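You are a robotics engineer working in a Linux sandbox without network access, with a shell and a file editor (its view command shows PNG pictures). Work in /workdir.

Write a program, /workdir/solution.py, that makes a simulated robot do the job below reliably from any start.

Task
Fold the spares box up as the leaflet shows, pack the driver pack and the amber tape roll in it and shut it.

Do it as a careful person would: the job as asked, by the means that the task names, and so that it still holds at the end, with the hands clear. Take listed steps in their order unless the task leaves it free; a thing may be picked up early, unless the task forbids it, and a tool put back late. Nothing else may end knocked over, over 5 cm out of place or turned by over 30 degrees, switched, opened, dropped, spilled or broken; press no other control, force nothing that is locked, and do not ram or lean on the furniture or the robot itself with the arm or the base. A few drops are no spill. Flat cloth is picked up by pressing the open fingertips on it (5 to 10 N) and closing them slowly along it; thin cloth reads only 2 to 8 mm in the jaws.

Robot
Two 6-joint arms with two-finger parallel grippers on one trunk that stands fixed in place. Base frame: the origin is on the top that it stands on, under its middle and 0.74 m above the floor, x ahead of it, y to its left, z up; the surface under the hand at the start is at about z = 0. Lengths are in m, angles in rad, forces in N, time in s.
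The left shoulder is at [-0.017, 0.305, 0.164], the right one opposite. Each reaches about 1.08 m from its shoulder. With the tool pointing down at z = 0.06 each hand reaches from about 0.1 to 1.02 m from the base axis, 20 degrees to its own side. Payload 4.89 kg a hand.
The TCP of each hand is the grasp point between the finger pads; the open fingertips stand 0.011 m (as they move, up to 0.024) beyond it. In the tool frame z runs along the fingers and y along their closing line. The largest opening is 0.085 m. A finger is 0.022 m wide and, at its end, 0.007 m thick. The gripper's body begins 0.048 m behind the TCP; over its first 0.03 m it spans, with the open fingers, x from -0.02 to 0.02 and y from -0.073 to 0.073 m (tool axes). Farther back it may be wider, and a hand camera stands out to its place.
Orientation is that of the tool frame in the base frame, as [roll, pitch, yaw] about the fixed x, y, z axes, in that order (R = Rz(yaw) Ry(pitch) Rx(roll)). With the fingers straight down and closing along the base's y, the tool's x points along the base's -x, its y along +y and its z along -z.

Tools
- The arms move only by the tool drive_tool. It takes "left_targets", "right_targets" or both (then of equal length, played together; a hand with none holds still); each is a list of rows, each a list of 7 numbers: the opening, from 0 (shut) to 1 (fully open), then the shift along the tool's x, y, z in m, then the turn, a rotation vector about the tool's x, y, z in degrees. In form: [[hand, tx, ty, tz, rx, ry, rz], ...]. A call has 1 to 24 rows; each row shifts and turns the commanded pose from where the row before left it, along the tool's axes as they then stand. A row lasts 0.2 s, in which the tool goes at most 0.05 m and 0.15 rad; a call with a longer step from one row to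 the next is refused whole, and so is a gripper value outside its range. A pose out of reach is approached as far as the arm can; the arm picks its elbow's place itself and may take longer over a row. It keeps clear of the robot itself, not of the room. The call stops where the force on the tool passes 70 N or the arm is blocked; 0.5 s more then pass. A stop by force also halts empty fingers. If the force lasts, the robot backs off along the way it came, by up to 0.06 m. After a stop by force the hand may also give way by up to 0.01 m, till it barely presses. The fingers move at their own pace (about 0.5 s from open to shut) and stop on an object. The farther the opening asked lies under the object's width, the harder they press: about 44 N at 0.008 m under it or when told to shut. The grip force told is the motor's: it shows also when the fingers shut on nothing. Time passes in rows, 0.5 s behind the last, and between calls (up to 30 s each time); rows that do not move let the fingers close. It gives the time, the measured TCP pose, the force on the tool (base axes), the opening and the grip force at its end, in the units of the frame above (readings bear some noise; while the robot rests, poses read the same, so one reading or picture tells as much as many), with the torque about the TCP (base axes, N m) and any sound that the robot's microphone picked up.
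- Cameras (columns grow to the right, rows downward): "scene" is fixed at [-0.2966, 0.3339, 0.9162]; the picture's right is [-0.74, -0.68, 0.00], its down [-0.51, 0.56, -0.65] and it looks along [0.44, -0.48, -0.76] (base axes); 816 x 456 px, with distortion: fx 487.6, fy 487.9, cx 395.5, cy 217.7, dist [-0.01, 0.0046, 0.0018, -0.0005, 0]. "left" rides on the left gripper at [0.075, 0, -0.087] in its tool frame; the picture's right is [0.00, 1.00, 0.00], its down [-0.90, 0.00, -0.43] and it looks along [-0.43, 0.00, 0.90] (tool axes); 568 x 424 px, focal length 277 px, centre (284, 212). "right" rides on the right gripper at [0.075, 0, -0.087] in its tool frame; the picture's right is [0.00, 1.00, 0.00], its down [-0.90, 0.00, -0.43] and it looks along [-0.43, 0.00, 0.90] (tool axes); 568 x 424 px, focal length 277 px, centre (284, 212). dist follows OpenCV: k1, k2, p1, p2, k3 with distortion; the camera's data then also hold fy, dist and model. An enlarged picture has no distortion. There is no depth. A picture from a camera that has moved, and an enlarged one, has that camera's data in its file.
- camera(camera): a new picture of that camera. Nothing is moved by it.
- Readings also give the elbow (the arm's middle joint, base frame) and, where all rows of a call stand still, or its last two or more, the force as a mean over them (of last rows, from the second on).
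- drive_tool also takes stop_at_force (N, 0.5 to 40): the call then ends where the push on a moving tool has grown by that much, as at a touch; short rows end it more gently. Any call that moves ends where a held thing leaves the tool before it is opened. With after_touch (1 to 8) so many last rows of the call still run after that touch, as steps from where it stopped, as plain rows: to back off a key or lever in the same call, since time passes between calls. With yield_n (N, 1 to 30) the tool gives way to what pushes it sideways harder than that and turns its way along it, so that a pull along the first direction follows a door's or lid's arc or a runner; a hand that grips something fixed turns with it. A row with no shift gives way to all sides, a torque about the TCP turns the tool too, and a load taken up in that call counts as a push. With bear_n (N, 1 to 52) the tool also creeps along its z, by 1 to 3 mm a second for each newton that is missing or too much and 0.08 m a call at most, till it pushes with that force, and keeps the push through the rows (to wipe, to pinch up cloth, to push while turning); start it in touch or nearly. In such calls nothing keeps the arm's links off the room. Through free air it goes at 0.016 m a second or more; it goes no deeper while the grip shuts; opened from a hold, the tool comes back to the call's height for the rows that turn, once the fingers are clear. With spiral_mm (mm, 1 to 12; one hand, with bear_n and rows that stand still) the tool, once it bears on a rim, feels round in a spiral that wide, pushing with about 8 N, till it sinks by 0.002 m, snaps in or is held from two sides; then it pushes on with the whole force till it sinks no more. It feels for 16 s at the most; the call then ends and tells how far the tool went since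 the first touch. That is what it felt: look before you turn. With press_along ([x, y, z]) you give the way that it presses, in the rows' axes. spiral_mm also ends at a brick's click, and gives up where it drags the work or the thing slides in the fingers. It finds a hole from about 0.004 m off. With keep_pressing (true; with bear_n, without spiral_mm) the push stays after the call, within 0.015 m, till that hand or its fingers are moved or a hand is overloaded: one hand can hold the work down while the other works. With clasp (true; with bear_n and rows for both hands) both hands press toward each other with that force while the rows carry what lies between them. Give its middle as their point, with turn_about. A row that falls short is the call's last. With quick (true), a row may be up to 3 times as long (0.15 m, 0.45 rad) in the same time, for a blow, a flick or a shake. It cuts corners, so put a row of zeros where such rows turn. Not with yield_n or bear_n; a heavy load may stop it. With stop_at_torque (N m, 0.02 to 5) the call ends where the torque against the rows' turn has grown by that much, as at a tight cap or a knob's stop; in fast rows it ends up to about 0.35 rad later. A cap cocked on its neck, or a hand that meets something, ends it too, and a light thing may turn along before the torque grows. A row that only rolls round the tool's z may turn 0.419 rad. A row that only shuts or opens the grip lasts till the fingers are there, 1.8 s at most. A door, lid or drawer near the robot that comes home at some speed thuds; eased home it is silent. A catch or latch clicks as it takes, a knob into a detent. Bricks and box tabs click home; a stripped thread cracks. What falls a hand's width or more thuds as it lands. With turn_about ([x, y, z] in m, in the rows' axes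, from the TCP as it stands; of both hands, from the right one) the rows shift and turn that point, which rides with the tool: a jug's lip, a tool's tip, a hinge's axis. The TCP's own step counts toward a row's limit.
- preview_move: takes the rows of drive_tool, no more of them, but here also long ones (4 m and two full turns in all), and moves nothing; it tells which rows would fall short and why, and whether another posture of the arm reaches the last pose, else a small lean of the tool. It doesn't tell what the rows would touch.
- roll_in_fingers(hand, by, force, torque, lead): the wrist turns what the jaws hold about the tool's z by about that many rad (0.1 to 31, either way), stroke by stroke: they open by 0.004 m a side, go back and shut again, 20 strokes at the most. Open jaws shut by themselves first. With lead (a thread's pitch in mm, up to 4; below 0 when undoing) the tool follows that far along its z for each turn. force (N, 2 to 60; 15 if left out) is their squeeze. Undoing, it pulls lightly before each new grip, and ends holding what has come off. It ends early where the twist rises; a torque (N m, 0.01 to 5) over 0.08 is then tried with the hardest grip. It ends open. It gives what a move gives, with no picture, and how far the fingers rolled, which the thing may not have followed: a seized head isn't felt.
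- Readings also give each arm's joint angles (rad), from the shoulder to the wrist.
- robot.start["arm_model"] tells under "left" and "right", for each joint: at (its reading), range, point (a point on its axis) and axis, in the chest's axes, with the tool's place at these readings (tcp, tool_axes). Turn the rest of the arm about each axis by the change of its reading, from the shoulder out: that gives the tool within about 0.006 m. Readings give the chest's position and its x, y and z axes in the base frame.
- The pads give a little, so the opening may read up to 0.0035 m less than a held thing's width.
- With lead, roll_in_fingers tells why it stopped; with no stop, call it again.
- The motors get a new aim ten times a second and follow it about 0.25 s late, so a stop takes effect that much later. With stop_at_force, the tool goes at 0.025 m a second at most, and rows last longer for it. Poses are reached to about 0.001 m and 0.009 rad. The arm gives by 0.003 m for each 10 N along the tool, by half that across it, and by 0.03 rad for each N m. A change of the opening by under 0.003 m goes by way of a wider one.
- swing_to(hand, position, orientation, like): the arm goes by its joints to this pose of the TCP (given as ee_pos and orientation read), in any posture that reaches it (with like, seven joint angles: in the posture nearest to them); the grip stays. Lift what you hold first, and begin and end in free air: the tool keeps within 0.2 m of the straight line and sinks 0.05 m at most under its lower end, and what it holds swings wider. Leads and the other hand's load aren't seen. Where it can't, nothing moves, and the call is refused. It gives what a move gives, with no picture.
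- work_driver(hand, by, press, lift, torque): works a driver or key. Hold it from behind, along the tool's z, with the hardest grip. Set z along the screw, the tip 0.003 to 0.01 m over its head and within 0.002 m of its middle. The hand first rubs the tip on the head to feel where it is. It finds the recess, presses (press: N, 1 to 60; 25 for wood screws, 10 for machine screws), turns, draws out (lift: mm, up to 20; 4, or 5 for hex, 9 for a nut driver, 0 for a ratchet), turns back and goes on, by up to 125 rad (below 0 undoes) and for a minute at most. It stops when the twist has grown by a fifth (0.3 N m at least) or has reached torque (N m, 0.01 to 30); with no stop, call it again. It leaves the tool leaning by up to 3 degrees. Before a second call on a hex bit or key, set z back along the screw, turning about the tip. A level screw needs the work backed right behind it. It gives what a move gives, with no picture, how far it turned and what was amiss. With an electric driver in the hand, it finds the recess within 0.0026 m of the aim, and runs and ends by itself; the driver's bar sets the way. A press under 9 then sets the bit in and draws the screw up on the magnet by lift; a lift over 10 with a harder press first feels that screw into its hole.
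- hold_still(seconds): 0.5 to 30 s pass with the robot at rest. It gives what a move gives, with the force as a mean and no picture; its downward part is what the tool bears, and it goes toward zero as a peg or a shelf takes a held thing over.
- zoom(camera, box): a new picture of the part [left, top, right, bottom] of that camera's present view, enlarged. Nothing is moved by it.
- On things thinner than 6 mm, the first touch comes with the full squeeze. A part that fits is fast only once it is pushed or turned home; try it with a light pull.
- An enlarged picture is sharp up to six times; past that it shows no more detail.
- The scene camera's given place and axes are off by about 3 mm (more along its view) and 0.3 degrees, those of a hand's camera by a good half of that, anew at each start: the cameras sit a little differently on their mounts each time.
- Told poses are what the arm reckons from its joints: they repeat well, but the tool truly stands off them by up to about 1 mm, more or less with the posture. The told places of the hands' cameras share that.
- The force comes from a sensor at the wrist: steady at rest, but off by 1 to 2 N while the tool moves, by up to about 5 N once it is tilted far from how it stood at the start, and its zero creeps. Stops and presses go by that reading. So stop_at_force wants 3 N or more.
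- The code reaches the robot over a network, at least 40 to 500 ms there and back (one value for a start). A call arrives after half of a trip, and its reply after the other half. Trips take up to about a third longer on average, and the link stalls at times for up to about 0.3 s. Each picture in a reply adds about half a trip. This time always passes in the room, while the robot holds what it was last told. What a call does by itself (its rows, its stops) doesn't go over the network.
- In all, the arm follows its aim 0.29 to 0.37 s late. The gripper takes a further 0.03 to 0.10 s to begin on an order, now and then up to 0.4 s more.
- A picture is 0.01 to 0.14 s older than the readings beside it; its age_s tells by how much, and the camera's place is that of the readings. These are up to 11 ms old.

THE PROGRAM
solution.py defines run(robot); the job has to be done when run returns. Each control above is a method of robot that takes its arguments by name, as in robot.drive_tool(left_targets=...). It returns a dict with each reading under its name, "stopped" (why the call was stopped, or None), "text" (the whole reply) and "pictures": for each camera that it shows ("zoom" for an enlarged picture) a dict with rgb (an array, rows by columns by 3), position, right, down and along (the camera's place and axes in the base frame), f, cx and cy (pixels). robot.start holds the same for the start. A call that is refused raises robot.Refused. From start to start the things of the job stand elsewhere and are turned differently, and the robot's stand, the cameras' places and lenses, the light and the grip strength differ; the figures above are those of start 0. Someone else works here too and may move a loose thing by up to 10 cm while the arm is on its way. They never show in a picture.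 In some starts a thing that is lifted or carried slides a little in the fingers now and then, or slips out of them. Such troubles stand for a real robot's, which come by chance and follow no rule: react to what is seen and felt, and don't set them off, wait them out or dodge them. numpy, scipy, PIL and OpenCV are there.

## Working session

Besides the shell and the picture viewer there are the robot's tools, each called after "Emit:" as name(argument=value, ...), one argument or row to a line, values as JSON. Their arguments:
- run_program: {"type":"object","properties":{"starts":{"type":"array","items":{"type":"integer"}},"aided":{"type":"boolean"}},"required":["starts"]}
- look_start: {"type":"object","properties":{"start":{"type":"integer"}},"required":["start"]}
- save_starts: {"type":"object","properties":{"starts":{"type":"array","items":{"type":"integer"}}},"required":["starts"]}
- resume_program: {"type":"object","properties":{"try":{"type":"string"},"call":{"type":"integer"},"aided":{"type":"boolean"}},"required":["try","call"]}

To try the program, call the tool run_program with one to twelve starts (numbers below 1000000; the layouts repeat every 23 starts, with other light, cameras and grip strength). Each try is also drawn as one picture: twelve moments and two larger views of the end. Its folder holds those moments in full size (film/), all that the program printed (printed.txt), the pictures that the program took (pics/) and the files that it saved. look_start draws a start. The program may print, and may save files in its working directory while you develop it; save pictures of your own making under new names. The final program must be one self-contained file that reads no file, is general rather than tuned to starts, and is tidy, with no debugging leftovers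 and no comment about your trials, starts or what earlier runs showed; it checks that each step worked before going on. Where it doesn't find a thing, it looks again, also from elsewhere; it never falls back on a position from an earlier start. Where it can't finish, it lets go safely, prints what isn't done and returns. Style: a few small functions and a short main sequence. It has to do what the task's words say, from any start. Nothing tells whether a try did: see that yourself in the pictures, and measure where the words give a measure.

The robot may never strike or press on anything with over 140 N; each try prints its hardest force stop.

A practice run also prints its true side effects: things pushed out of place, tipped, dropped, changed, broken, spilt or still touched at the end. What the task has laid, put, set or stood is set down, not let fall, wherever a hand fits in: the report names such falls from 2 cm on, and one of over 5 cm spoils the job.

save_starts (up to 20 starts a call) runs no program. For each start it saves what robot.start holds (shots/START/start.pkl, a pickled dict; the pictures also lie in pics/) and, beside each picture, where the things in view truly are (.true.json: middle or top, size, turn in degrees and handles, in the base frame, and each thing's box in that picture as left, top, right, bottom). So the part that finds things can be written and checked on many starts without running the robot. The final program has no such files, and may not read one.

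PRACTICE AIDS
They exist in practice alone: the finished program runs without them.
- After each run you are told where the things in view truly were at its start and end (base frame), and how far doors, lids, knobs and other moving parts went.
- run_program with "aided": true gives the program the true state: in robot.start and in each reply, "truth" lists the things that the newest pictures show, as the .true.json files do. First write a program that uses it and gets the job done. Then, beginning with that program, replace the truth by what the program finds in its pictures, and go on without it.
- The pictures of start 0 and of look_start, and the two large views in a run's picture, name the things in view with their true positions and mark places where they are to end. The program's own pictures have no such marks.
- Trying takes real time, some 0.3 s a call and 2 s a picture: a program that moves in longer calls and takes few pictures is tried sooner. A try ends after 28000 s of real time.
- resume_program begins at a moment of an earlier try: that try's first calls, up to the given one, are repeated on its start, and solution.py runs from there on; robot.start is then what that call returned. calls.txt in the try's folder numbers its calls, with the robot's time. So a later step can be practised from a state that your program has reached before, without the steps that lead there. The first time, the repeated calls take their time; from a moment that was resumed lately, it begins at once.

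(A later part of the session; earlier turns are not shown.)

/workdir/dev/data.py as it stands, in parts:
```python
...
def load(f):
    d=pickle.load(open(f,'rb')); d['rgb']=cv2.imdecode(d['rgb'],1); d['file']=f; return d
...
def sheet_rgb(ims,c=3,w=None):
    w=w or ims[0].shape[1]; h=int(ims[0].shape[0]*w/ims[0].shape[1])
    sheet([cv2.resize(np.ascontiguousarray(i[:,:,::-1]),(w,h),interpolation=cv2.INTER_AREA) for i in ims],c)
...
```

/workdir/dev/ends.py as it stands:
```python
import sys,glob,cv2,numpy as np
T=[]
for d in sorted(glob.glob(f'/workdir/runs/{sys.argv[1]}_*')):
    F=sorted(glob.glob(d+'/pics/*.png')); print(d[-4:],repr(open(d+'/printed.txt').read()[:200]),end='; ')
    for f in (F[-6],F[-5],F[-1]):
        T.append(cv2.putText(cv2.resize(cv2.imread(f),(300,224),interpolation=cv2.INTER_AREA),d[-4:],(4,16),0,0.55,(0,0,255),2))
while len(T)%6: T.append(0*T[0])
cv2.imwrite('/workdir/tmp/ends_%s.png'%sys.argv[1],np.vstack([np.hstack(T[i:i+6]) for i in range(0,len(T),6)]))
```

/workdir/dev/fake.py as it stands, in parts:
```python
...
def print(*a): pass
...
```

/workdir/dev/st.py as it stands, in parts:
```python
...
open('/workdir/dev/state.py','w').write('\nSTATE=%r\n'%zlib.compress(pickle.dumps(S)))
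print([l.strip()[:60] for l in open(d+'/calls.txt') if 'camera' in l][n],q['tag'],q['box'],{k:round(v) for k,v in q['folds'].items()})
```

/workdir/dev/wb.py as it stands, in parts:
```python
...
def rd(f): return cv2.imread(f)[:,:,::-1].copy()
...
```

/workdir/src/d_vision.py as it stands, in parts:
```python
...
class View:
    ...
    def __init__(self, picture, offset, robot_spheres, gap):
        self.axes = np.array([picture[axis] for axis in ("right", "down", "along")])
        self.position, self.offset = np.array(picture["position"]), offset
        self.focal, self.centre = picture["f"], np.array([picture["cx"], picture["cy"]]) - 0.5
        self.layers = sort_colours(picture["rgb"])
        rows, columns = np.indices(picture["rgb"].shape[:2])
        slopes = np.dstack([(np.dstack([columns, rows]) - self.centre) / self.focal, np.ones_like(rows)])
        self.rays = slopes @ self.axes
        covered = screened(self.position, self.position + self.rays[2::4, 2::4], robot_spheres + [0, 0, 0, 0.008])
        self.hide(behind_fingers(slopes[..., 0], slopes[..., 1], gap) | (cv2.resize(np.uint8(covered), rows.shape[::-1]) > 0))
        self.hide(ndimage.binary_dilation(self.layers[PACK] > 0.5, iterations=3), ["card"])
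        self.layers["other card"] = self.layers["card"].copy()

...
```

View /workdir/tmp/ends_134.png

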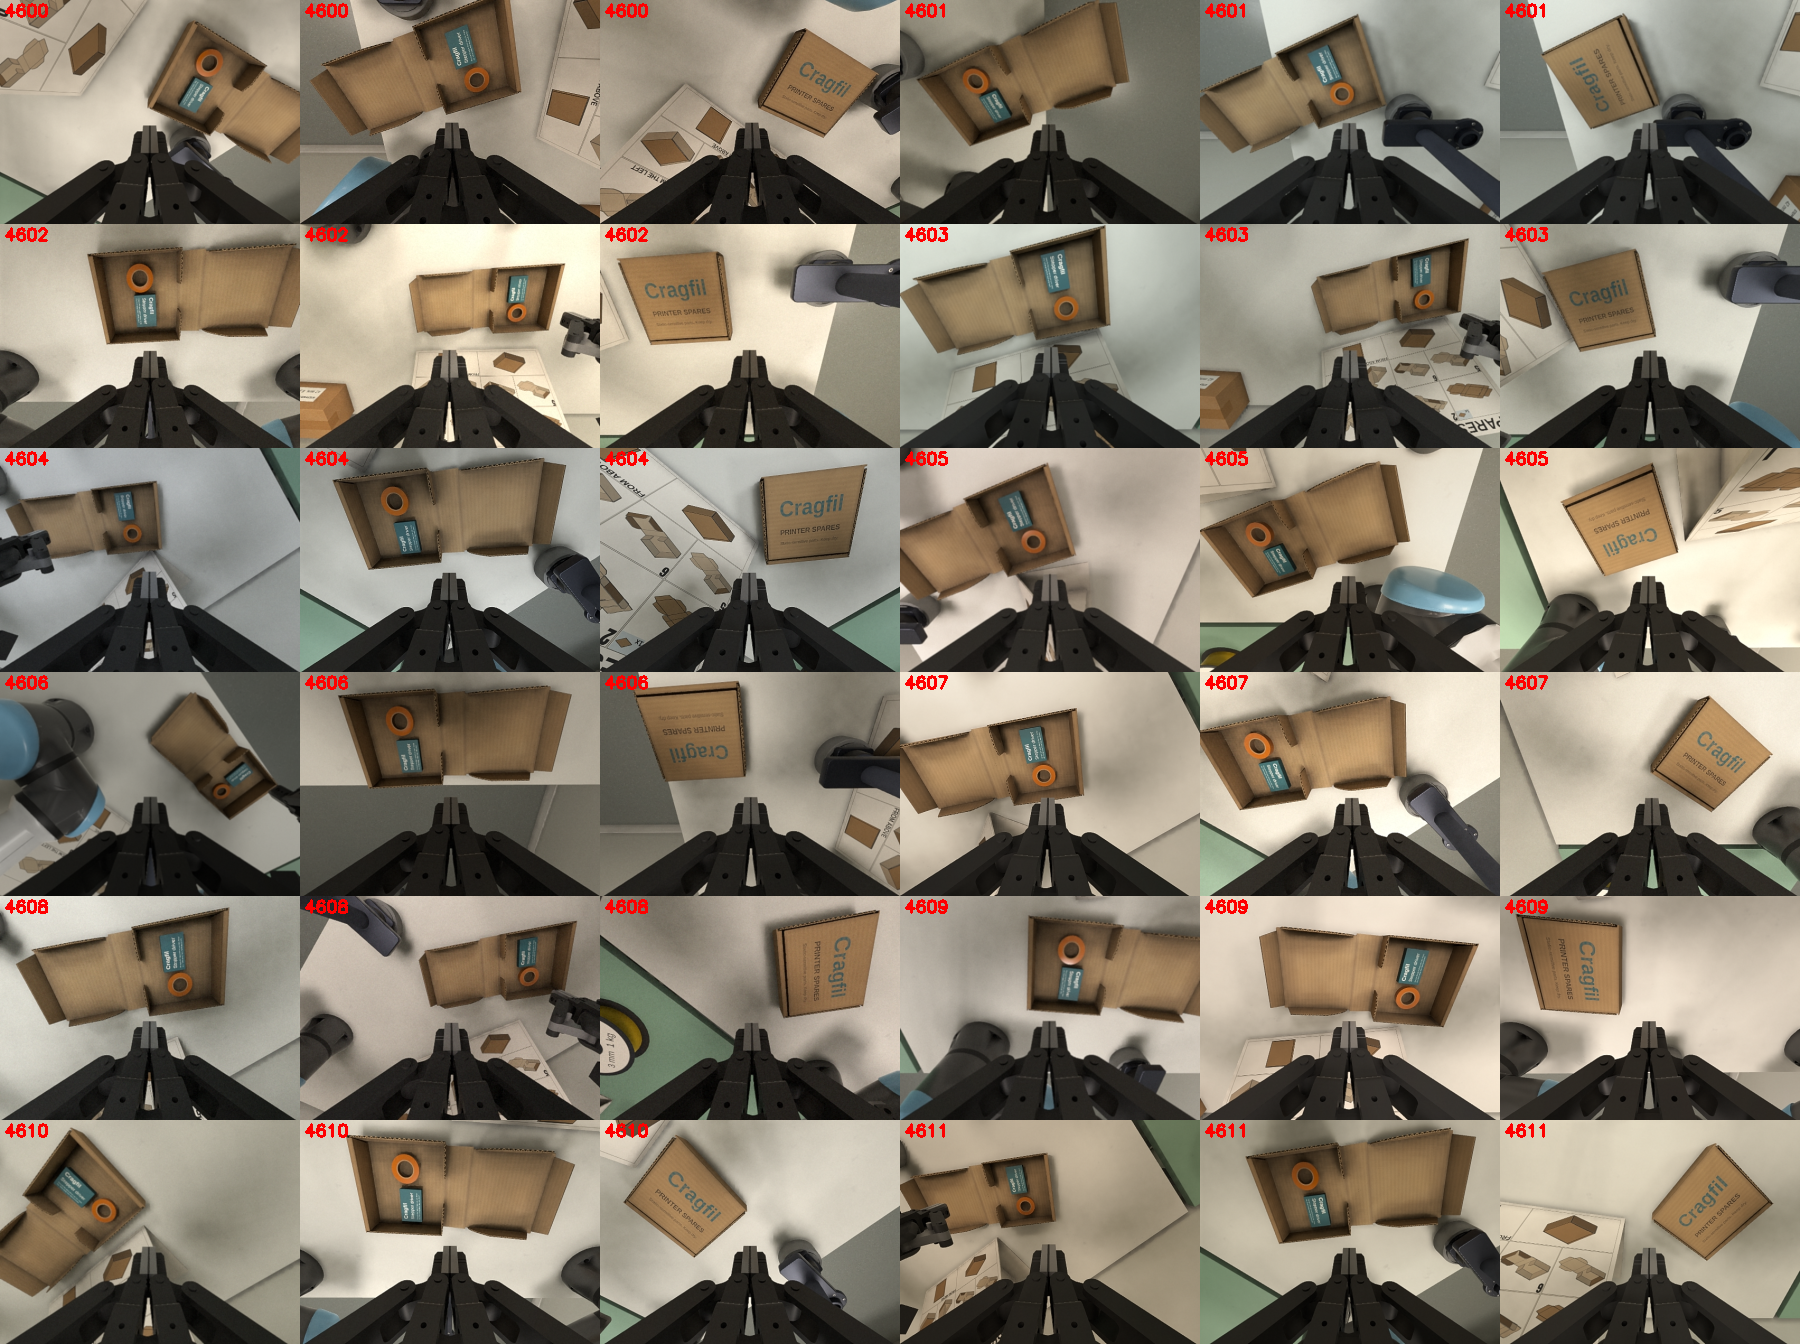

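Emit:
run_program(
  starts=[4612,4613,4614,4615,4616,4617,4618,4619,4620,4621,4622],
)

```text
start 4612: the program ran to its end; ended at 1080 s after 477 calls; force stops 1, the hardest at 70 N; side effects: none; picture: runs/135_start4612/film.png
truly, at the start (base frame, m): spares box middle [0.082, 0.158, 0.002], turned -179.0 degrees; driver pack middle [0.211, 0.404, 0.009], turned 177.0 degrees; spares box inside top [0.082, 0.157, 0.003], turned -179.0 degrees; amber tape roll middle [0.285, 0.263, 0.008], turned -175.0 degrees; box leaflet middle [0.49, 0.103, 0.133], turned -109.0 degrees; spares box left back ear middle [0.196, 0.054, 0.002], turned to 0.0 degrees (shut 90.0, open 0.0); spares box left side middle [0.194, 0.161, 0.002], turned to 0.0 degrees (shut 90.0, open 0.0); spares box left lid wing middle [0.188, -0.052, 0.002], turned to 0.0 degrees (shut 90.0, open 0.0); spares box left front ear middle [0.192, 0.268, 0.002], turned to -0.0 degrees (shut 90.0, open 0.0)
truly, at the end (base frame, m): spares box middle [0.255, 0.141, 0.002], turned 173.0 degrees; spares box lid middle [0.254, 0.134, 0.053], turned to 91.9 degrees (shut 90.0, open 0.0); spares box wall top middle [0.265, 0.219, 0.052], turned to 91.5 degrees (shut 90.0, open 0.0); spares box left lid wing middle [0.336, 0.128, 0.034], turned to 90.2 degrees (shut 90.0, open 0.0); spares box back wall middle [0.245, 0.059, 0.027], turned to 87.5 degrees (shut 90.0, open 0.0); spares box right lid wing middle [0.174, 0.148, 0.034], turned to 91.9 degrees (shut 90.0, open 0.0); spares box lid flap middle [0.264, 0.211, 0.033], turned to 87.7 degrees (shut 90.0, open 0.0); spares box front wall middle [0.265, 0.223, 0.027], turned to 89.4 degrees (shut 90.0, open 0.0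); spares box left side middle [0.341, 0.131, 0.027], turned to 89.5 degrees (shut 90.0, open 0.0); spares box inner wall middle [0.264, 0.216, 0.027], turned to 87.7 degrees (shut 90.0, open 0.0); spares box right back ear middle [0.188, 0.071, 0.027], turned to 89.4 degrees (shut 90.0, open 0.0); spares box right side middle [0.169, 0.152, 0.027], turned to 89.5 degrees (shut 90.0, open 0.0); box leaflet middle [0.49, 0.103, 0.133], turned -109.0 degrees
truly, parts that move: spares box left back ear turns from 90 (shut) to 0 (open) degrees: 0 at the start, -18.4 to 149.8 on the way, 89.4 at the end; spares box left side turns from 90 (shut) to 0 (open) degrees: 0 at the start, 0 to 142.7 on the way, 89.5 at the end; spares box left lid wing turns from 90 (shut) to 0 (open) degrees: 0 at the start, 0 to 160.2 on the way, 90.2 at the end; spares box left front ear turns from 90 (shut) to 0 (open) degrees: -0 at the start, -18.4 to 140.8 on the way, 89.6 at the end; spares box front wall turns from 90 (shut) to 0 (open) degrees: -0 at the start, -0.1 to 90.5 on the way, 89.4 at the end; spares box back wall turns from 90 (shut) to 0 (open) degrees: -0 at the start, -0.5 to 90.5 on the way, 87.5 at the end; spares box right side turns from 90 (shut) to 0 (open) degrees: 0 at the start, 0 to 141 on the way, 89.5 at the end; spares box wall top turns from 90 (shut) to 0 (open) degrees: -0 at the start, -0 to 97.1 on the way, 91.5 at the end

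start 4613: the program ran to its end; ended at 1156 s after 514 calls; force stops 1, the hardest at 70 N; side effects: none; picture: runs/135_start4613/film.png
truly, at the start (base frame, m): spares box middle [0.034, -0.165, 0.002], turned 176.0 degrees; driver pack middle [0.269, 0.199, 0.009], turned -49.0 degrees; spares box inside top [0.034, -0.167, 0.003], turned 176.0 degrees; amber tape roll middle [0.297, -0.029, 0.008], turned 121.0 degrees; box leaflet middle [0.497, -0.135, 0.133], turned -79.0 degrees; motor carton middle [0.63, -0.74, 0.06], turned -94.0 degrees; spares box left front ear middle [0.154, -0.066, 0.002], turned to -0.0 degrees (shut 90.0, open 0.0); spares box left side middle [0.145, -0.174, 0.002], turned to 0.0 degrees (shut 90.0, open 0.0)
truly, at the end (base frame, m): spares box middle [0.365, 0.211, 0.002], turned 137.0 degrees; spares box inside top [0.363, 0.209, 0.003], turned 137.0 degrees; spares box lid middle [0.36, 0.206, 0.053], turned to 91.9 degrees (shut 90.0, open 0.0); spares box right lid wing middle [0.304, 0.263, 0.034], turned to 95.6 degrees (shut 90.0, open 0.0); spares box back wall middle [0.308, 0.151, 0.027], turned to 87.5 degrees (shut 90.0, open 0.0); spares box right side middle [0.302, 0.27, 0.027], turned to 89.3 degrees (shut 90.0, open 0.0); spares box right back ear middle [0.268, 0.194, 0.027], turned to 89.4 degrees (shut 90.0, open 0.0); spares box left lid wing middle [0.421, 0.152, 0.034], turned to 90.4 degrees (shut 90.0, open 0.0); spares box left side middle [0.428, 0.151, 0.027], turned to 89.3 degrees (shut 90.0, open 0.0); spares box wall top middle [0.419, 0.268, 0.053], turned to 89.7 degrees (shut 90.0, open 0.0); spares box lid flap middle [0.413, 0.262, 0.033], turned to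 87.7 degrees (shut 90.0, open 0.0); spares box inner wall middle [0.416, 0.265, 0.027], turned to 89.5 degrees (shut 90.0, open 0.0); spares box front wall middle [0.421, 0.27, 0.027], turned to 89.4 degrees (shut 90.0, open 0.0); box leaflet middle [0.497, -0.135, 0.133], turned -79.0 degrees
truly, parts that move: spares box left front ear turns from 90 (shut) to 0 (open) degrees: -0 at the start, -19.7 to 141.7 on the way, 89.6 at the end; spares box left side turns from 90 (shut) to 0 (open) degrees: 0 at the start, 0 to 143.2 on the way, 89.3 at the end; spares box left back ear turns from 90 (shut) to 0 (open) degrees: 0 at the start, -19.7 to 148.7 on the way, 89.4 at the end; spares box back wall turns from 90 (shut) to 0 (open) degrees: -0 at the start, -0.4 to 90.5 on the way, 87.5 at the end; spares box left lid wing turns from 90 (shut) to 0 (open) degrees: 0 at the start, 0 to 160.8 on the way, 90.4 at the end; spares box lid turns from 90 (shut) to 0 (open) degrees: 0 at the start, -2.6 to 91.9 on the way, 91.9 at the end; spares box front wall turns from 90 (shut) to 0 (open) degrees: -0 at the start, -0.4 to 90.5 on the way, 89.4 at the end; spares box wall top turns from 90 (shut) to 0 (open) degrees: -0 at the start, -0 to 97.3 on the way, 89.7 at the end
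Looking again, as the box has moved.

start 4614: the program ran to its end; ended at 1133 s after 482 calls; force stops 2, the hardest at 74 N; side effects: none; picture: runs/135_start4614/film.png
truly, at the start (base frame, m): spares box middle [0.078, 0.233, 0.002], turned 158.0 degrees; driver pack middle [0.307, 0.521, 0.009], turned -8.0 degrees; spares box inside top [0.078, 0.231, 0.003], turned 158.0 degrees; amber tape roll middle [0.162, 0.622, 0.008], turned 63.0 degrees; box leaflet middle [0.491, 0.183, 0.133], turned -99.0 degrees
truly, at the end (base frame, m): spares box wall top middle [0.213, 0.032, 0.053], turned to 88.7 degrees (shut 90.0, open 0.0); spares box lid middle [0.257, -0.041, 0.054], turned to 91.6 degrees (shut 90.0, open 0.0); spares box back wall middle [0.296, -0.106, 0.027], turned to 87.5 degrees (shut 90.0, open 0.0); spares box lid flap middle [0.217, 0.025, 0.034], turned to 88.0 degrees (shut 90.0, open 0.0); spares box front wall middle [0.211, 0.035, 0.027], turned to 89.4 degrees (shut 90.0, open 0.0); spares box inner wall middle [0.215, 0.029, 0.028], turned to 90.5 degrees (shut 90.0, open 0.0); spares box left lid wing middle [0.325, 0.004, 0.034], turned to 89.8 degrees (shut 90.0, open 0.0); spares box left side middle [0.328, 0.01, 0.027], turned to 89.2 degrees (shut 90.0, open 0.0); spares box right lid wing middle [0.186, -0.08, 0.034], turned to 94.3 degrees (shut 90.0, open 0.0); spares box right side middle [0.179, -0.08, 0.027], turned to 89.2 degrees (shut 90.0, open 0.0); box leaflet middle [0.491, 0.183, 0.133], turned -99.0 degrees
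truly, parts that move: spares box back wall turns from 90 (shut) to 0 (open) degrees: -0 at the start, -0.2 to 90.5 on the way, 87.5 at the end; spares box left side turns from 90 (shut) to 0 (open) degrees: -0 at the start, -0 to 142.3 on the way, 89.2 at the end; spares box front wall turns from 90 (shut) to 0 (open) degrees: -0 at the start, -0.1 to 90.6 on the way, 89.4 at the end; spares box right side turns from 90 (shut) to 0 (open) degrees: -0 at the start, -0 to 141.2 on the way, 89.2 at the end; spares box wall top turns from 90 (shut) to 0 (open) degrees: -0 at the start, -0 to 96.7 on the way, 88.7 at the end; spares box left back ear turns from 90 (shut) to 0 (open) degrees: 0 at the start, -17.4 to 152.3 on the way, 89.6 at the end; spares box left front ear turns from 90 (shut) to 0 (open) degrees: -0 at the start, -17.5 to 138.4 on the way, 89.6 at the end; spares box right back ear turns from 90 (shut) to 0 (open) degrees: 0 at the start, -13.7 to 147.9 on the way, 89.4 at the end

start 4615: the program ran to its end; ended at 934 s after 435 calls; force stops 2, the hardest at 78 N; side effects: none; picture: runs/135_start4615/film.png
truly, at the start (base frame, m): spares box middle [0.191, -0.008, 0.002], turned -166.0 degrees; driver pack middle [0.25, 0.268, 0.009], turned 99.0 degrees; spares box inside top [0.191, -0.01, 0.003], turned -166.0 degrees; amber tape roll middle [0.052, 0.276, 0.008], turned -41.0 degrees; box leaflet middle [0.508, -0.186, 0.133], turned -108.0 degrees; spares box left side middle [0.3, 0.019, 0.002], turned to 0.0 degrees (shut 90.0, open 0.0); spares box left back ear middle [0.326, -0.085, 0.002], turned to 0.0 degrees (shut 90.0, open 0.0); spares box left front ear middle [0.273, 0.123, 0.002], turned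 to -0.0 degrees (shut 90.0, open 0.0); spares box left lid wing middle [0.341, -0.19, 0.002], turned to 0.0 degrees (shut 90.0, open 0.0); clogged hot end middle [0.38, 1.02, 0.06], turned -90.0 degrees; spares box back wall middle [0.217, -0.112, 0.002], turned to -0.0 degrees (shut 90.0, open 0.0); new hot end middle [0.38, 1.06, 0.06], turned -90.0 degrees; spares box front wall middle [0.165, 0.096, 0.002], turned to -0.0 degrees (shut 90.0, open 0.0); spares box lid middle [0.242, -0.211, 0.002], turned to 0.0 degrees (shut 90.0, open 0.0); spares box wall top middle [0.158, 0.124, 0.002], turned to -0.0 degrees (shut 90.0, open 0.0); motor unit middle [0.26, 1.08, 0.025], turned -90.0 degrees
truly, at the end (base frame, m): spares box wall top middle [0.304, 0.167, 0.052], turned to 92.8 degrees (shut 90.0, open 0.0); spares box lid middle [0.298, 0.082, 0.053], turned to 92.3 degrees (shut 90.0, open 0.0); spares box lid flap middle [0.304, 0.159, 0.032], turned to 87.4 degrees (shut 90.0, open 0.0); spares box left lid wing middle [0.38, 0.078, 0.033], turned to 87.9 degrees (shut 90.0, open 0.0); spares box front wall middle [0.305, 0.17, 0.027], turned to 89.5 degrees (shut 90.0, open 0.0); spares box inner wall middle [0.304, 0.163, 0.027], turned to 86.4 degrees (shut 90.0, open 0.0); spares box left side middle [0.385, 0.082, 0.027], turned to 89.8 degrees (shut 90.0, open 0.0); spares box back wall middle [0.292, 0.006, 0.027], turned to 87.5 degrees (shut 90.0, open 0.0); spares box right lid wing middle [0.217, 0.091, 0.033], turned to 91.8 degrees (shut 90.0, open 0.0); spares box right side middle [0.213, 0.095, 0.027], turned to 91.5 degrees (shut 90.0, open 0.0); box leaflet middle [0.508, -0.186, 0.133], turned -108.0 degrees
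truly, parts that move: spares box left side turns from 90 (shut) to 0 (open) degrees: 0 at the start, 0 to 144 on the way, 89.8 at the end; spares box left back ear turns from 90 (shut) to 0 (open) degrees: 0 at the start, -21.9 to 150.9 on the way, 89.4 at the end; spares box left front ear turns from 90 (shut) to 0 (open) degrees: -0 at the start, -21.9 to 140 on the way, 89.6 at the end; spares box left lid wing turns from 90 (shut) to 0 (open) degrees: 0 at the start, 0 to 159.1 on the way, 87.9 at the end; spares box back wall turns from 90 (shut) to 0 (open) degrees: -0 at the start, -0.4 to 89.5 on the way, 87.5 at the end; spares box front wall turns from 90 (shut) to 0 (open) degrees: -0 at the start, -0.1 to 90.6 on the way, 89.5 at the end; spares box lid turns from 90 (shut) to 0 (open) degrees: 0 at the start, -2.7 to 92.3 on the way, 92.3 at the end; spares box wall top turns from 90 (shut) to 0 (open) degrees: -0 at the start, -0 to 97.1 on the way, 92.8 at the end

start 4616: the program ran to its end; ended at 962 s after 439 calls; force stops 0; side effects: none; picture: runs/135_start4616/film.png
truly, at the start (base frame, m): spares box middle [0.175, -0.055, 0.002], turned -178.0 degrees; driver pack middle [0.136, 0.26, 0.009], turned 115.0 degrees; spares box inside top [0.175, -0.057, 0.003], turned -178.0 degrees; amber tape roll middle [0.245, 0.208, 0.008], turned 70.0 degrees; box leaflet middle [0.527, -0.122, 0.133], turned -91.0 degrees; clogged hot end middle [0.38, 1.02, 0.06], turned -90.0 degrees; spares box left side middle [0.287, -0.052, 0.002], turned to 0.0 degrees (shut 90.0, open 0.0); spares box left back ear middle [0.29, -0.159, 0.002], turned to 0.0 degrees (shut 90.0, open 0.0); spares box left front ear middle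 [0.284, 0.055, 0.002], turned to -0.0 degrees (shut 90.0, open 0.0)
truly, at the end (base frame, m): spares box middle [0.362, 0.196, 0.002], turned 141.0 degrees; spares box inside top [0.361, 0.195, 0.003], turned 141.0 degrees; spares box right lid wing middle [0.298, 0.244, 0.033], turned to 95.4 degrees (shut 90.0, open 0.0); spares box back wall middle [0.31, 0.132, 0.027], turned to 87.5 degrees (shut 90.0, open 0.0); spares box right side middle [0.295, 0.251, 0.027], turned to 89.7 degrees (shut 90.0, open 0.0); spares box lid middle [0.358, 0.19, 0.053], turned to 92.4 degrees (shut 90.0, open 0.0); spares box wall top middle [0.412, 0.257, 0.052], turned to 93.8 degrees (shut 90.0, open 0.0); spares box lid flap middle [0.407, 0.25, 0.032], turned to 87.3 degrees (shut 90.0, open 0.0); spares box left lid wing middle [0.423, 0.141, 0.033], turned to 90.6 degrees (shut 90.0, open 0.0); spares box inner wall middle [0.409, 0.254, 0.027], turned to 85.4 degrees (shut 90.0, open 0.0); spares box front wall middle [0.414, 0.259, 0.027], turned to 89.5 degrees (shut 90.0, open 0.0); spares box left side middle [0.429, 0.141, 0.027], turned to 89.7 degrees (shut 90.0, open 0.0); box leaflet middle [0.527, -0.122, 0.133], turned -91.0 degrees
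truly, parts that move: spares box left side turns from 90 (shut) to 0 (open) degrees: 0 at the start, 0 to 144.6 on the way, 89.7 at the end; spares box left back ear turns from 90 (shut) to 0 (open) degrees: 0 at the start, -23.5 to 147.6 on the way, 89.4 at the end; spares box left front ear turns from 90 (shut) to 0 (open) degrees: -0 at the start, -23.5 to 138.2 on the way, 89.6 at the end; spares box back wall turns from 90 (shut) to 0 (open) degrees: -0 at the start, -0.1 to 90.5 on the way, 87.5 at the end; spares box lid turns from 90 (shut) to 0 (open) degrees: 0 at the start, -2.7 to 92.4 on the way, 92.4 at the end; spares box left lid wing turns from 90 (shut) to 0 (open) degrees: 0 at the start, 0 to 160.1 on the way, 90.6 at the end; spares box right back ear turns from 90 (shut) to 0 (open) degrees: 0 at the start, -11.8 to 150.8 on the way, 89.4 at the end; spares box right lid wing turns from 90 (shut) to 0 (open) degrees: 0 at the start, 0 to 159.7 on the way, 95.4 at the end

start 4617: the program ran to its end; ended at 968 s after 444 calls; force stops 1, the hardest at 70 N; side effects: none; picture: runs/135_start4617/film.png
truly, at the start (base frame, m): spares box middle [0.126, -0.174, 0.002], turned 169.0 degrees; driver pack middle [0.086, 0.183, 0.009], turned -161.0 degrees; spares box inside top [0.126, -0.176, 0.003], turned 169.0 degrees; amber tape roll middle [0.259, 0.094, 0.008], turned 9.0 degrees; box leaflet middle [0.521, -0.107, 0.133], turned -104.0 degrees; motor carton middle [0.63, -0.74, 0.06], turned -94.0 degrees
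truly, at the end (base frame, m): spares box middle [0.286, 0.048, 0.002], turned -180.0 degrees; spares box inside top [0.286, 0.046, 0.003], turned -180.0 degrees; spares box wall top middle [0.286, 0.127, 0.052], turned to 92.8 degrees (shut 90.0, open 0.0); spares box lid middle [0.287, 0.041, 0.052], turned to 93.0 degrees (shut 90.0, open 0.0); spares box back wall middle [0.287, -0.035, 0.027], turned to 87.6 degrees (shut 90.0, open 0.0); spares box lid flap middle [0.286, 0.118, 0.03], turned to 86.7 degrees (shut 90.0, open 0.0); spares box front wall middle [0.286, 0.13, 0.027], turned to 89.5 degrees (shut 90.0, open 0.0); spares box inner wall middle [0.286, 0.123, 0.027], turned to 86.4 degrees (shut 90.0, open 0.0); spares box right lid wing middle [0.204, 0.044, 0.032], turned to 89.9 degrees (shut 90.0, open 0.0); spares box right side middle [0.2, 0.048, 0.027], turned to 89.6 degrees (shut 90.0, open 0.0); spares box left lid wing middle [0.367, 0.044, 0.032], turned to 95.5 degrees (shut 90.0, open 0.0); spares box left side middle [0.373, 0.048, 0.027], turned to 89.6 degrees (shut 90.0, open 0.0); box leaflet middle [0.521, -0.107, 0.133], turned -104.0 degrees
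truly, parts that move: spares box left side turns from 90 (shut) to 0 (open) degrees: 0 at the start, 0 to 142.6 on the way, 89.6 at the end; spares box right side turns from 90 (shut) to 0 (open) degrees: 0 at the start, 0 to 141 on the way, 89.6 at the end; spares box front wall turns from 90 (shut) to 0 (open) degrees: -0 at the start, -0.1 to 90.5 on the way, 89.5 at the end; spares box right front ear turns from 90 (shut) to 0 (open) degrees: -0 at the start, -13.2 to 141.3 on the way, 89.6 at the end; spares box back wall turns from 90 (shut) to 0 (open) degrees: -0 at the start, -0.2 to 90.5 on the way, 87.6 at the end; spares box right back ear turns from 90 (shut) to 0 (open) degrees: 0 at the start, -13.2 to 150.8 on the way, 89.8 at the end; spares box wall top turns from 90 (shut) to 0 (open) degrees: -0 at the start, -0 to 97 on the way, 92.8 at the end; spares box inner wall turns from 90 (shut) to 0 (open) degrees: -0 at the start, -0 to 107.4 on the way, 86.4 at the end

start 4618: the program ran to its end; ended at 1054 s after 453 calls; force stops 0; side effects: none; picture: runs/135_start4618/film.png
truly, at the start (base frame, m): spares box middle [0.161, -0.044, 0.002], turned 173.0 degrees; spares box inside top [0.161, -0.045, 0.003], turned 173.0 degrees; amber tape roll middle [0.254, 0.224, 0.008], turned -159.0 degrees; box leaflet middle [0.532, -0.064, 0.133], turned -70.0 degrees; spares box left front ear middle [0.285, 0.05, 0.002], turned to -0.0 degrees (shut 90.0, open 0.0); spares box left side middle [0.273, -0.057, 0.002], turned to 0.0 degrees (shut 90.0, open 0.0); clogged hot end middle [0.38, 1.07, 0.06], turned -90.0 degrees; spares box inner wall middle [0.181, 0.12, 0.002], turned to -0.0 degrees (shut 90.0, open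 0.0); spares box wall top middle [0.177, 0.092, 0.002], turned to -0.0 degrees (shut 90.0, open 0.0); spares box front wall middle [0.174, 0.063, 0.002], turned to -0.0 degrees (shut 90.0, open 0.0); spares box left back ear middle [0.26, -0.163, 0.002], turned to 0.0 degrees (shut 90.0, open 0.0); new hot end middle [0.38, 1.11, 0.06], turned -90.0 degrees
truly, at the end (base frame, m): spares box lid middle [0.264, -0.19, 0.054], turned to 91.7 degrees (shut 90.0, open 0.0); spares box wall top middle [0.203, -0.13, 0.053], turned to 89.5 degrees (shut 90.0, open 0.0); spares box right lid wing middle [0.204, -0.246, 0.034], turned to 89.4 degrees (shut 90.0, open 0.0); spares box back wall middle [0.318, -0.243, 0.027], turned to 87.5 degrees (shut 90.0, open 0.0); spares box right side middle [0.198, -0.246, 0.027], turned to 89.2 degrees (shut 90.0, open 0.0); spares box left lid wing middle [0.318, -0.13, 0.034], turned to 95.0 degrees (shut 90.0, open 0.0); spares box lid flap middle [0.209, -0.135, 0.034], turned to 87.8 degrees (shut 90.0, open 0.0); spares box left side middle [0.32, -0.123, 0.027], turned to 89.2 degrees (shut 90.0, open 0.0); spares box front wall middle [0.201, -0.127, 0.027], turned to 89.4 degrees (shut 90.0, open 0.0); spares box inner wall middle [0.206, -0.132, 0.027], turned to 89.7 degrees (shut 90.0, open 0.0); box leaflet middle [0.532, -0.064, 0.133], turned -70.0 degrees
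truly, parts that move: spares box left front ear turns from 90 (shut) to 0 (open) degrees: -0 at the start, -23.2 to 140.9 on the way, 89.6 at the end; spares box left side turns from 90 (shut) to 0 (open) degrees: 0 at the start, 0 to 144.5 on the way, 89.2 at the end; spares box inner wall turns from 90 (shut) to 0 (open) degrees: -0 at the start, -0 to 108 on the way, 89.7 at the end; spares box wall top turns from 90 (shut) to 0 (open) degrees: -0 at the start, -0 to 97.6 on the way, 89.5 at the end; spares box front wall turns from 90 (shut) to 0 (open) degrees: -0 at the start, -0.1 to 90.6 on the way, 89.4 at the end; spares box left back ear turns from 90 (shut) to 0 (open) degrees: 0 at the start, -23.2 to 150.4 on the way, 89.4 at the end; spares box back wall turns from 90 (shut) to 0 (open) degrees: -0 at the start, -0.2 to 90.5 on the way, 87.5 at the end; spares box lid turns from 90 (shut) to 0 (open) degrees: 0 at the start, -2.7 to 91.7 on the way, 91.7 at the end

start 4619: the program ran to its end; ended at 1028 s after 438 calls; force stops 0; side effects: none; picture: runs/135_start4619/film.png
truly, at the start (base frame, m): spares box middle [0.193, -0.157, 0.002], turned 157.0 degrees; driver pack middle [0.386, 0.22, 0.009], turned 67.0 degrees; spares box inside top [0.192, -0.158, 0.003], turned 157.0 degrees; amber tape roll middle [0.072, 0.214, 0.008], turned -169.0 degrees; box leaflet middle [0.495, -0.212, 0.133], turned -85.0 degrees; spares box left front ear middle [0.338, -0.102, 0.002], turned to -0.0 degrees (shut 90.0, open 0.0); spares box left side middle [0.296, -0.201, 0.002], turned to 0.0 degrees (shut 90.0, open 0.0); spares box inner wall middle [0.257, -0.005, 0.002], turned to -0.0 degrees (shut 90.0, open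 0.0); spares box wall top middle [0.246, -0.031, 0.002], turned to -0.0 degrees (shut 90.0, open 0.0); spares box front wall middle [0.235, -0.058, 0.002], turned to -0.0 degrees (shut 90.0, open 0.0)
truly, at the end (base frame, m): spares box middle [0.364, 0.125, 0.002], turned 133.0 degrees; spares box wall top middle [0.422, 0.178, 0.052], turned to 91.7 degrees (shut 90.0, open 0.0); spares box lid middle [0.359, 0.12, 0.054], turned to 91.6 degrees (shut 90.0, open 0.0); spares box lid flap middle [0.416, 0.172, 0.034], turned to 87.9 degrees (shut 90.0, open 0.0); spares box front wall middle [0.424, 0.18, 0.027], turned to 89.4 degrees (shut 90.0, open 0.0); spares box inner wall middle [0.419, 0.175, 0.027], turned to 87.5 degrees (shut 90.0, open 0.0); spares box back wall middle [0.303, 0.069, 0.027], turned to 87.5 degrees (shut 90.0, open 0.0); spares box right back ear middle [0.267, 0.114, 0.027], turned to 89.4 degrees (shut 90.0, open 0.0); spares box left lid wing middle [0.417, 0.062, 0.034], turned to 89.8 degrees (shut 90.0, open 0.0); spares box left side middle [0.423, 0.061, 0.027], turned to 89.5 degrees (shut 90.0, open 0.0); spares box right lid wing middle [0.307, 0.182, 0.034], turned to 94.2 degrees (shut 90.0, open 0.0); spares box right side middle [0.305, 0.189, 0.027], turned to 89.5 degrees (shut 90.0, open 0.0); box leaflet middle [0.495, -0.212, 0.133], turned -85.0 degrees
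truly, parts that move: spares box left front ear turns from 90 (shut) to 0 (open) degrees: -0 at the start, -12.7 to 139.7 on the way, 89.6 at the end; spares box left side turns from 90 (shut) to 0 (open) degrees: 0 at the start, 0 to 140.7 on the way, 89.5 at the end; spares box inner wall turns from 90 (shut) to 0 (open) degrees: -0 at the start, -0 to 107.3 on the way, 87.5 at the end; spares box wall top turns from 90 (shut) to 0 (open) degrees: -0 at the start, -0 to 96.9 on the way, 91.7 at the end; spares box front wall turns from 90 (shut) to 0 (open) degrees: -0 at the start, -0.1 to 90.5 on the way, 89.4 at the end; spares box right side turns from 90 (shut) to 0 (open) degrees: 0 at the start, 0 to 140.6 on the way, 89.5 at the end; spares box back wall turns from 90 (shut) to 0 (open) degrees: -0 at the start, -0.4 to 90.5 on the way, 87.5 at the end; spares box right back ear turns from 90 (shut) to 0 (open) degrees: 0 at the start, -12.5 to 149.6 on the way, 89.4 at the end

start 4620: the program ran to its end; ended at 1083 s after 475 calls; force stops 0; side effects: none; picture: runs/135_start4620/film.png
truly, at the start (base frame, m): spares box middle [0.174, -0.143, 0.002], turned 162.0 degrees; driver pack middle [0.218, 0.156, 0.009], turned 11.0 degrees; spares box inside top [0.174, -0.145, 0.003], turned 162.0 degrees; amber tape roll middle [0.061, 0.147, 0.008], turned -178.0 degrees; box leaflet middle [0.513, -0.03, 0.133], turned -99.0 degrees; motor carton middle [0.68, -0.69, 0.06], turned -94.0 degrees; spares box left front ear middle [0.314, -0.076, 0.002], turned to -0.0 degrees (shut 90.0, open 0.0); spares box inner wall middle [0.226, 0.013, 0.002], turned to -0.0 degrees (shut 90.0, open 0.0); spares box wall top middle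 [0.217, -0.014, 0.002], turned to -0.0 degrees (shut 90.0, open 0.0); spares box front wall middle [0.208, -0.041, 0.002], turned to -0.0 degrees (shut 90.0, open 0.0)
truly, at the end (base frame, m): spares box lid middle [0.359, 0.249, 0.054], turned to 91.7 degrees (shut 90.0, open 0.0); spares box wall top middle [0.413, 0.316, 0.053], turned to 90.3 degrees (shut 90.0, open 0.0); spares box lid flap middle [0.408, 0.309, 0.034], turned to 87.9 degrees (shut 90.0, open 0.0); spares box left lid wing middle [0.426, 0.2, 0.034], turned to 89.8 degrees (shut 90.0, open 0.0); spares box inner wall middle [0.411, 0.313, 0.027], turned to 88.9 degrees (shut 90.0, open 0.0); spares box front wall middle [0.415, 0.318, 0.027], turned to 89.4 degrees (shut 90.0, open 0.0); spares box right lid wing middle [0.298, 0.302, 0.034], turned to 92.8 degrees (shut 90.0, open 0.0); spares box left side middle [0.432, 0.2, 0.027], turned to 89.3 degrees (shut 90.0, open 0.0); spares box right side middle [0.296, 0.308, 0.027], turned to 89.3 degrees (shut 90.0, open 0.0); spares box back wall middle [0.312, 0.19, 0.027], turned to 87.5 degrees (shut 90.0, open 0.0); box leaflet middle [0.513, -0.03, 0.133], turned -99.0 degrees
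truly, parts that move: spares box left front ear turns from 90 (shut) to 0 (open) degrees: -0 at the start, -13.3 to 139.1 on the way, 89.6 at the end; spares box inner wall turns from 90 (shut) to 0 (open) degrees: -0 at the start, -0 to 108.4 on the way, 88.9 at the end; spares box wall top turns from 90 (shut) to 0 (open) degrees: -0 at the start, -0 to 96.9 on the way, 90.3 at the end; spares box front wall turns from 90 (shut) to 0 (open) degrees: -0 at the start, -0.3 to 90.5 on the way, 89.4 at the end; spares box back wall turns from 90 (shut) to 0 (open) degrees: -0 at the start, -0.3 to 90.5 on the way, 87.5 at the end; spares box right side turns from 90 (shut) to 0 (open) degrees: 0 at the start, 0 to 141.2 on the way, 89.3 at the end; spares box right back ear turns from 90 (shut) to 0 (open) degrees: 0 at the start, -13.7 to 150.5 on the way, 89.4 at the end; spares box left side turns from 90 (shut) to 0 (open) degrees: 0 at the start, 0 to 141 on the way, 89.3 at the end

start 4621: the program ran to its end; ended at 1186 s after 508 calls; force stops 1, the hardest at 70 N; side effects: none; picture: runs/135_start4621/film.png
truly, at the start (base frame, m): spares box middle [0.062, -0.172, 0.002], turned -157.0 degrees; driver pack middle [0.234, 0.242, 0.009], turned 103.0 degrees; spares box inside top [0.063, -0.174, 0.003], turned -157.0 degrees; amber tape roll middle [0.125, 0.118, 0.008], turned 71.0 degrees; box leaflet middle [0.438, -0.122, 0.133], turned -97.0 degrees; motor carton middle [0.63, -0.74, 0.06], turned -94.0 degrees; spares box lid flap middle [0.181, -0.455, 0.002], turned to 0.0 degrees (shut 90.0, open 0.0)
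truly, at the end (base frame, m): spares box middle [0.381, 0.215, 0.002], turned 107.0 degrees; spares box lid middle [0.374, 0.213, 0.053], turned to 92.2 degrees (shut 90.0, open 0.0); spares box left lid wing middle [0.402, 0.135, 0.033], turned to 90.5 degrees (shut 90.0, open 0.0); spares box right lid wing middle [0.353, 0.291, 0.033], turned to 93.4 degrees (shut 90.0, open 0.0); spares box wall top middle [0.456, 0.238, 0.052], turned to 92.5 degrees (shut 90.0, open 0.0); spares box right side middle [0.355, 0.297, 0.027], turned to 89.6 degrees (shut 90.0, open 0.0); spares box left side middle [0.407, 0.132, 0.027], turned to 89.6 degrees (shut 90.0, open 0.0); spares box lid flap middle [0.448, 0.236, 0.032], turned to 87.4 degrees (shut 90.0, open 0.0); spares box inner wall middle [0.452, 0.237, 0.027], turned to 86.7 degrees (shut 90.0, open 0.0); spares box front wall middle [0.459, 0.239, 0.027], turned to 89.5 degrees (shut 90.0, open 0.0); spares box back wall middle [0.302, 0.19, 0.027], turned to 87.5 degrees (shut 90.0, open 0.0); box leaflet middle [0.438, -0.122, 0.133], turned -97.0 degrees
truly, parts that move: spares box lid flap turns from 90 (shut) to 0 (open) degrees: 0 at the start, 0 to 124.4 on the way, 87.4 at the end; spares box left back ear turns from 90 (shut) to 0 (open) degrees: 0 at the start, -19.6 to 148.8 on the way, 89.4 at the end; spares box back wall turns from 90 (shut) to 0 (open) degrees: -0 at the start, -0.5 to 90.5 on the way, 87.5 at the end; spares box left side turns from 90 (shut) to 0 (open) degrees: 0 at the start, 0 to 143.1 on the way, 89.6 at the end; spares box lid turns from 90 (shut) to 0 (open) degrees: 0 at the start, -2.6 to 92.2 on the way, 92.2 at the end; spares box left lid wing turns from 90 (shut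) to 0 (open) degrees: 0 at the start, 0 to 159.1 on the way, 90.5 at the end; spares box right back ear turns from 90 (shut) to 0 (open) degrees: 0 at the start, -12.8 to 151.3 on the way, 89.4 at the end; spares box right side turns from 90 (shut) to 0 (open) degrees: 0 at the start, 0 to 140.8 on the way, 89.6 at the end

start 4622: the program ran to its end; ended at 1074 s after 454 calls; force stops 0; side effects: none; picture: runs/135_start4622/film.png
truly, at the start (base frame, m): spares box middle [0.231, -0.123, 0.002], turned -173.0 degrees; driver pack middle [0.227, 0.229, 0.009], turned -6.0 degrees; spares box inside top [0.231, -0.125, 0.003], turned -173.0 degrees; box leaflet middle [0.576, -0.098, 0.133], turned -91.0 degrees; spares box left back ear middle [0.356, -0.215, 0.002], turned to 0.0 degrees (shut 90.0, open 0.0); spares box left side middle [0.342, -0.109, 0.002], turned to 0.0 degrees (shut 90.0, open 0.0); spares box left lid wing middle [0.359, -0.321, 0.002], turned to 0.0 degrees (shut 90.0, open 0.0); spares box left front ear middle [0.328, -0.002, 0.002], turned to -0.0 degrees (shut 90.0, open 0.0); spares box back wall middle [0.245, -0.229, 0.002], turned to -0.0 degrees (shut 90.0, open 0.0)
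truly, at the end (base frame, m): spares box middle [0.362, 0.169, 0.002], turned 151.0 degrees; spares box wall top middle [0.4, 0.237, 0.052], turned to 91.9 degrees (shut 90.0, open 0.0); spares box lid flap middle [0.396, 0.23, 0.032], turned to 87.4 degrees (shut 90.0, open 0.0); spares box lid middle [0.359, 0.162, 0.053], turned to 92.2 degrees (shut 90.0, open 0.0); spares box front wall middle [0.402, 0.24, 0.027], turned to 89.4 degrees (shut 90.0, open 0.0); spares box inner wall middle [0.398, 0.234, 0.027], turned to 87.3 degrees (shut 90.0, open 0.0); spares box back wall middle [0.322, 0.096, 0.027], turned to 87.5 degrees (shut 90.0, open 0.0); spares box left lid wing middle [0.43, 0.127, 0.033], turned to 95.7 degrees (shut 90.0, open 0.0); spares box right front ear middle [0.35, 0.265, 0.027], turned to 89.6 degrees (shut 90.0, open 0.0); spares box left side middle [0.438, 0.127, 0.027], turned to 89.5 degrees (shut 90.0, open 0.0); spares box right lid wing middle [0.288, 0.205, 0.033], turned to 89.9 degrees (shut 90.0, open 0.0); spares box right side middle [0.286, 0.21, 0.027], turned to 89.5 degrees (shut 90.0, open 0.0); box leaflet middle [0.576, -0.098, 0.133], turned -91.0 degrees
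truly, parts that move: spares box left back ear turns from 90 (shut) to 0 (open) degrees: 0 at the start, -18.6 to 150.1 on the way, 89.4 at the end; spares box left side turns from 90 (shut) to 0 (open) degrees: 0 at the start, 0 to 142.8 on the way, 89.5 at the end; spares box left lid wing turns from 90 (shut) to 0 (open) degrees: 0 at the start, 0 to 160.1 on the way, 95.7 at the end; spares box left front ear turns from 90 (shut) to 0 (open) degrees: -0 at the start, -18.6 to 138.6 on the way, 89.6 at the end; spares box back wall turns from 90 (shut) to 0 (open) degrees: -0 at the start, -0.2 to 90.5 on the way, 87.5 at the end; spares box lid turns from 90 (shut) to 0 (open) degrees: 0 at the start, -2.7 to 92.2 on the way, 92.2 at the end; spares box right lid wing turns from 90 (shut) to 0 (open) degrees: 0 at the start, 0 to 154.7 on the way, 89.9 at the end; spares box lid flap turns from 90 (shut) to 0 (open) degrees: 0 at the start, 0 to 129.8 on the way, 87.4 at the end
```

```bash
cd /workdir && python dev/ends.py 135; echo; cat > dev/slips.py <<'E'
from data import *
from wb import rd
T=[]
for d in sorted(glob.glob('/workdir/runs/13[45]_*')):
    C=[l.split() for l in open(d+'/calls.txt') if l.split() and l.split()[0].isdigit()]
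    cams=[i for i,c in enumerate(C) if c[3]=='camera']; F=[f for f in sorted(glob.glob(d+'/pics/*.png')) if '000_' not in f]
    assert len(cams)==len(F),(d,len(cams),len(F))
    for k,(i,f) in enumerate(zip(cams,F)):
        if i-1 in cams or i+1 in cams: continue
        im=rd(f); g=im[...,1].astype(float)
        # nearly shut jaws: the fingers' dark bodies stand close to the middle
        if np.median(g[330:380,225:255])<60 and np.median(g[330:380,313:343])<60:
            a,b=(json.load(open(x[:-3]+'json'))['position'] for x in (F[k-1],f))
            print(d[-4:],f[-13:],'t',C[i][1],'calls since look',i-cams[k-1],'hand went %.2f'%np.linalg.norm(np.subtract(a,b)[:2]))
            T+=[cv2.putText(rd(x),d[-4:]+' '+x.split('/')[-1],(5,25),0,0.9,(255,0,0),2) for x in (F[k-1],f)]
sheet_rgb(T,6,300)
E
cd dev; python slips.py; cd ..; awk '{printf "%s ", ($4=="camera"? $1"@"$2 : ($4=="drive_tool"?"d":"h"))}' runs/135_start4613/calls.txt
```

```text
4612 ''; 4613 'Looking again, as the box has moved.\n'; 4614 ''; 4615 ''; 4616 ''; 4617 ''; 4618 ''; 4619 ''; 4620 ''; 4621 ''; 4622 ''; 
4600 /050_left.png t 84.9 calls since look 4 hand went 0.39
4601 052_right.png t 88.8 calls since look 5 hand went 0.46
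4601 062_right.png t 101.2 calls since look 8 hand went 0.01
4601 067_right.png t 105.5 calls since look 4 hand went 0.01
4601 533_right.png t 1088.4 calls since look 10 hand went 0.46
4604 /405_left.png t 844.3 calls since look 7 hand went 0.00
4606 111_right.png t 232.9 calls since look 9 hand went 0.17
4607 507_right.png t 1012.9 calls since look 11 hand went 0.64
4609 /320_left.png t 676.9 calls since look 7 hand went 0.00
4610 /109_left.png t 217.7 calls since look 7 hand went 0.00
4610 /122_left.png t 236.7 calls since look 8 hand went 0.00
4611 483_right.png t 960.5 calls since look 11 hand went 0.70
4612 /053_left.png t 86.3 calls since look 5 hand went 0.53
4612 /057_left.png t 89.1 calls since look 3 hand went 0.01
4612 /068_left.png t 104.3 calls since look 9 hand went 0.17
4612 /476_left.png t 966.7 calls since look 10 hand went 0.37
4615 401_right.png t 776.3 calls since look 8 hand went 0.00
4616 /226_left.png t 444.1 calls since look 11 hand went 0.22
4618 /412_left.png t 866.3 calls since look 4 hand went 0.53
4620 /449_left.png t 929.6 calls since look 7 hand went 0.00
4622 /193_left.png t 414.3 calls since look 9 hand went 0.38
4622 /425_left.png t 906.2 calls since look 7 hand went 0.00
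d d d d d d d h 9@18.2 10@18.4 d d h 14@24.6 15@24.8 d d d d h 21@40.2 22@40.5 d d h 26@47.4 27@47.7 d d h 31@55.4 32@55.6 d d h 36@70.9 37@71.1 d d h 41@84.4 d h d d d d d d h 51@101.8 d d h 55@110.3 d h d d d d d d h 65@128.1 d h 68@133.4 69@133.5 d d d d h 75@148.3 76@148.4 d d d d h 82@168.2 83@168.4 d d d d d d d d d d d d d h 98@216.3 99@216.5 d d h 103@225.5 104@225.6 d d d d h d d d d d h d d d d d h 122@290.2 123@290.3 d d d h 128@306.2 129@306.4 d d d d h d d d d d h d d d d d h 147@367.9 148@368.0 d d h 152@375.1 153@375.3 d d d d h d d d d d d d h 167@413.5 168@413.6 d d h 172@421.4 173@421.7 d d d d h d d d d d d d h 187@460.0 188@460.2 d d d h 193@480.3 d h d d d d d d h 203@496.1 d d d h 208@510.8 209@510.9 d d d d d d d d h 219@535.1 220@535.3 d d h 224@540.8 225@540.9 d d d d h d d d d d d d h 239@578.0 240@578.2 d d h 244@587.3 245@587.5 d d d d h d d d d d d d h 259@625.1 260@625.3 d d h 264@631.8 265@631.9 d d d d h d d d h d h d d d d d d h d d d d d h 290@695.7 291@695.9 d d d h 296@709.4 d h d d d d d d h 306@726.1 d d d h 311@736.5 312@736.6 d d d d d d d d d d d d d h d d d d d d d d d d h 338@788.5 339@788.6 d d h 343@796.1 344@796.3 d d d d h d d d d d h d d d d d h 362@843.4 363@843.5 d d h 367@852.6 368@852.8 d d d d h d d d d d h d d d d d h 386@899.2 387@899.3 d d d h 392@915.9 393@916.0 d d d d d d d h 402@932.9 403@933.0 d d h 407@940.4 408@940.5 d d d d h d d d d d h d d d d d h 426@975.5 427@975.7 d d h 431@983.9 432@984.1 d d d d d d d d d h 443@1006.2 444@1006.5 d d d h 449@1019.9 d h d d d d d d h 459@1036.7 d d d h 464@1048.0 465@1048.2 d d d h 470@1060.3 d h d d d d d d d h 481@1081.1 d d h 485@1087.0 486@1087.2 d d h 490@1096.6 491@1096.7 d d d d d d h d d d d d d d h d d d d d h 513@1156.1 514@1156.3 
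```

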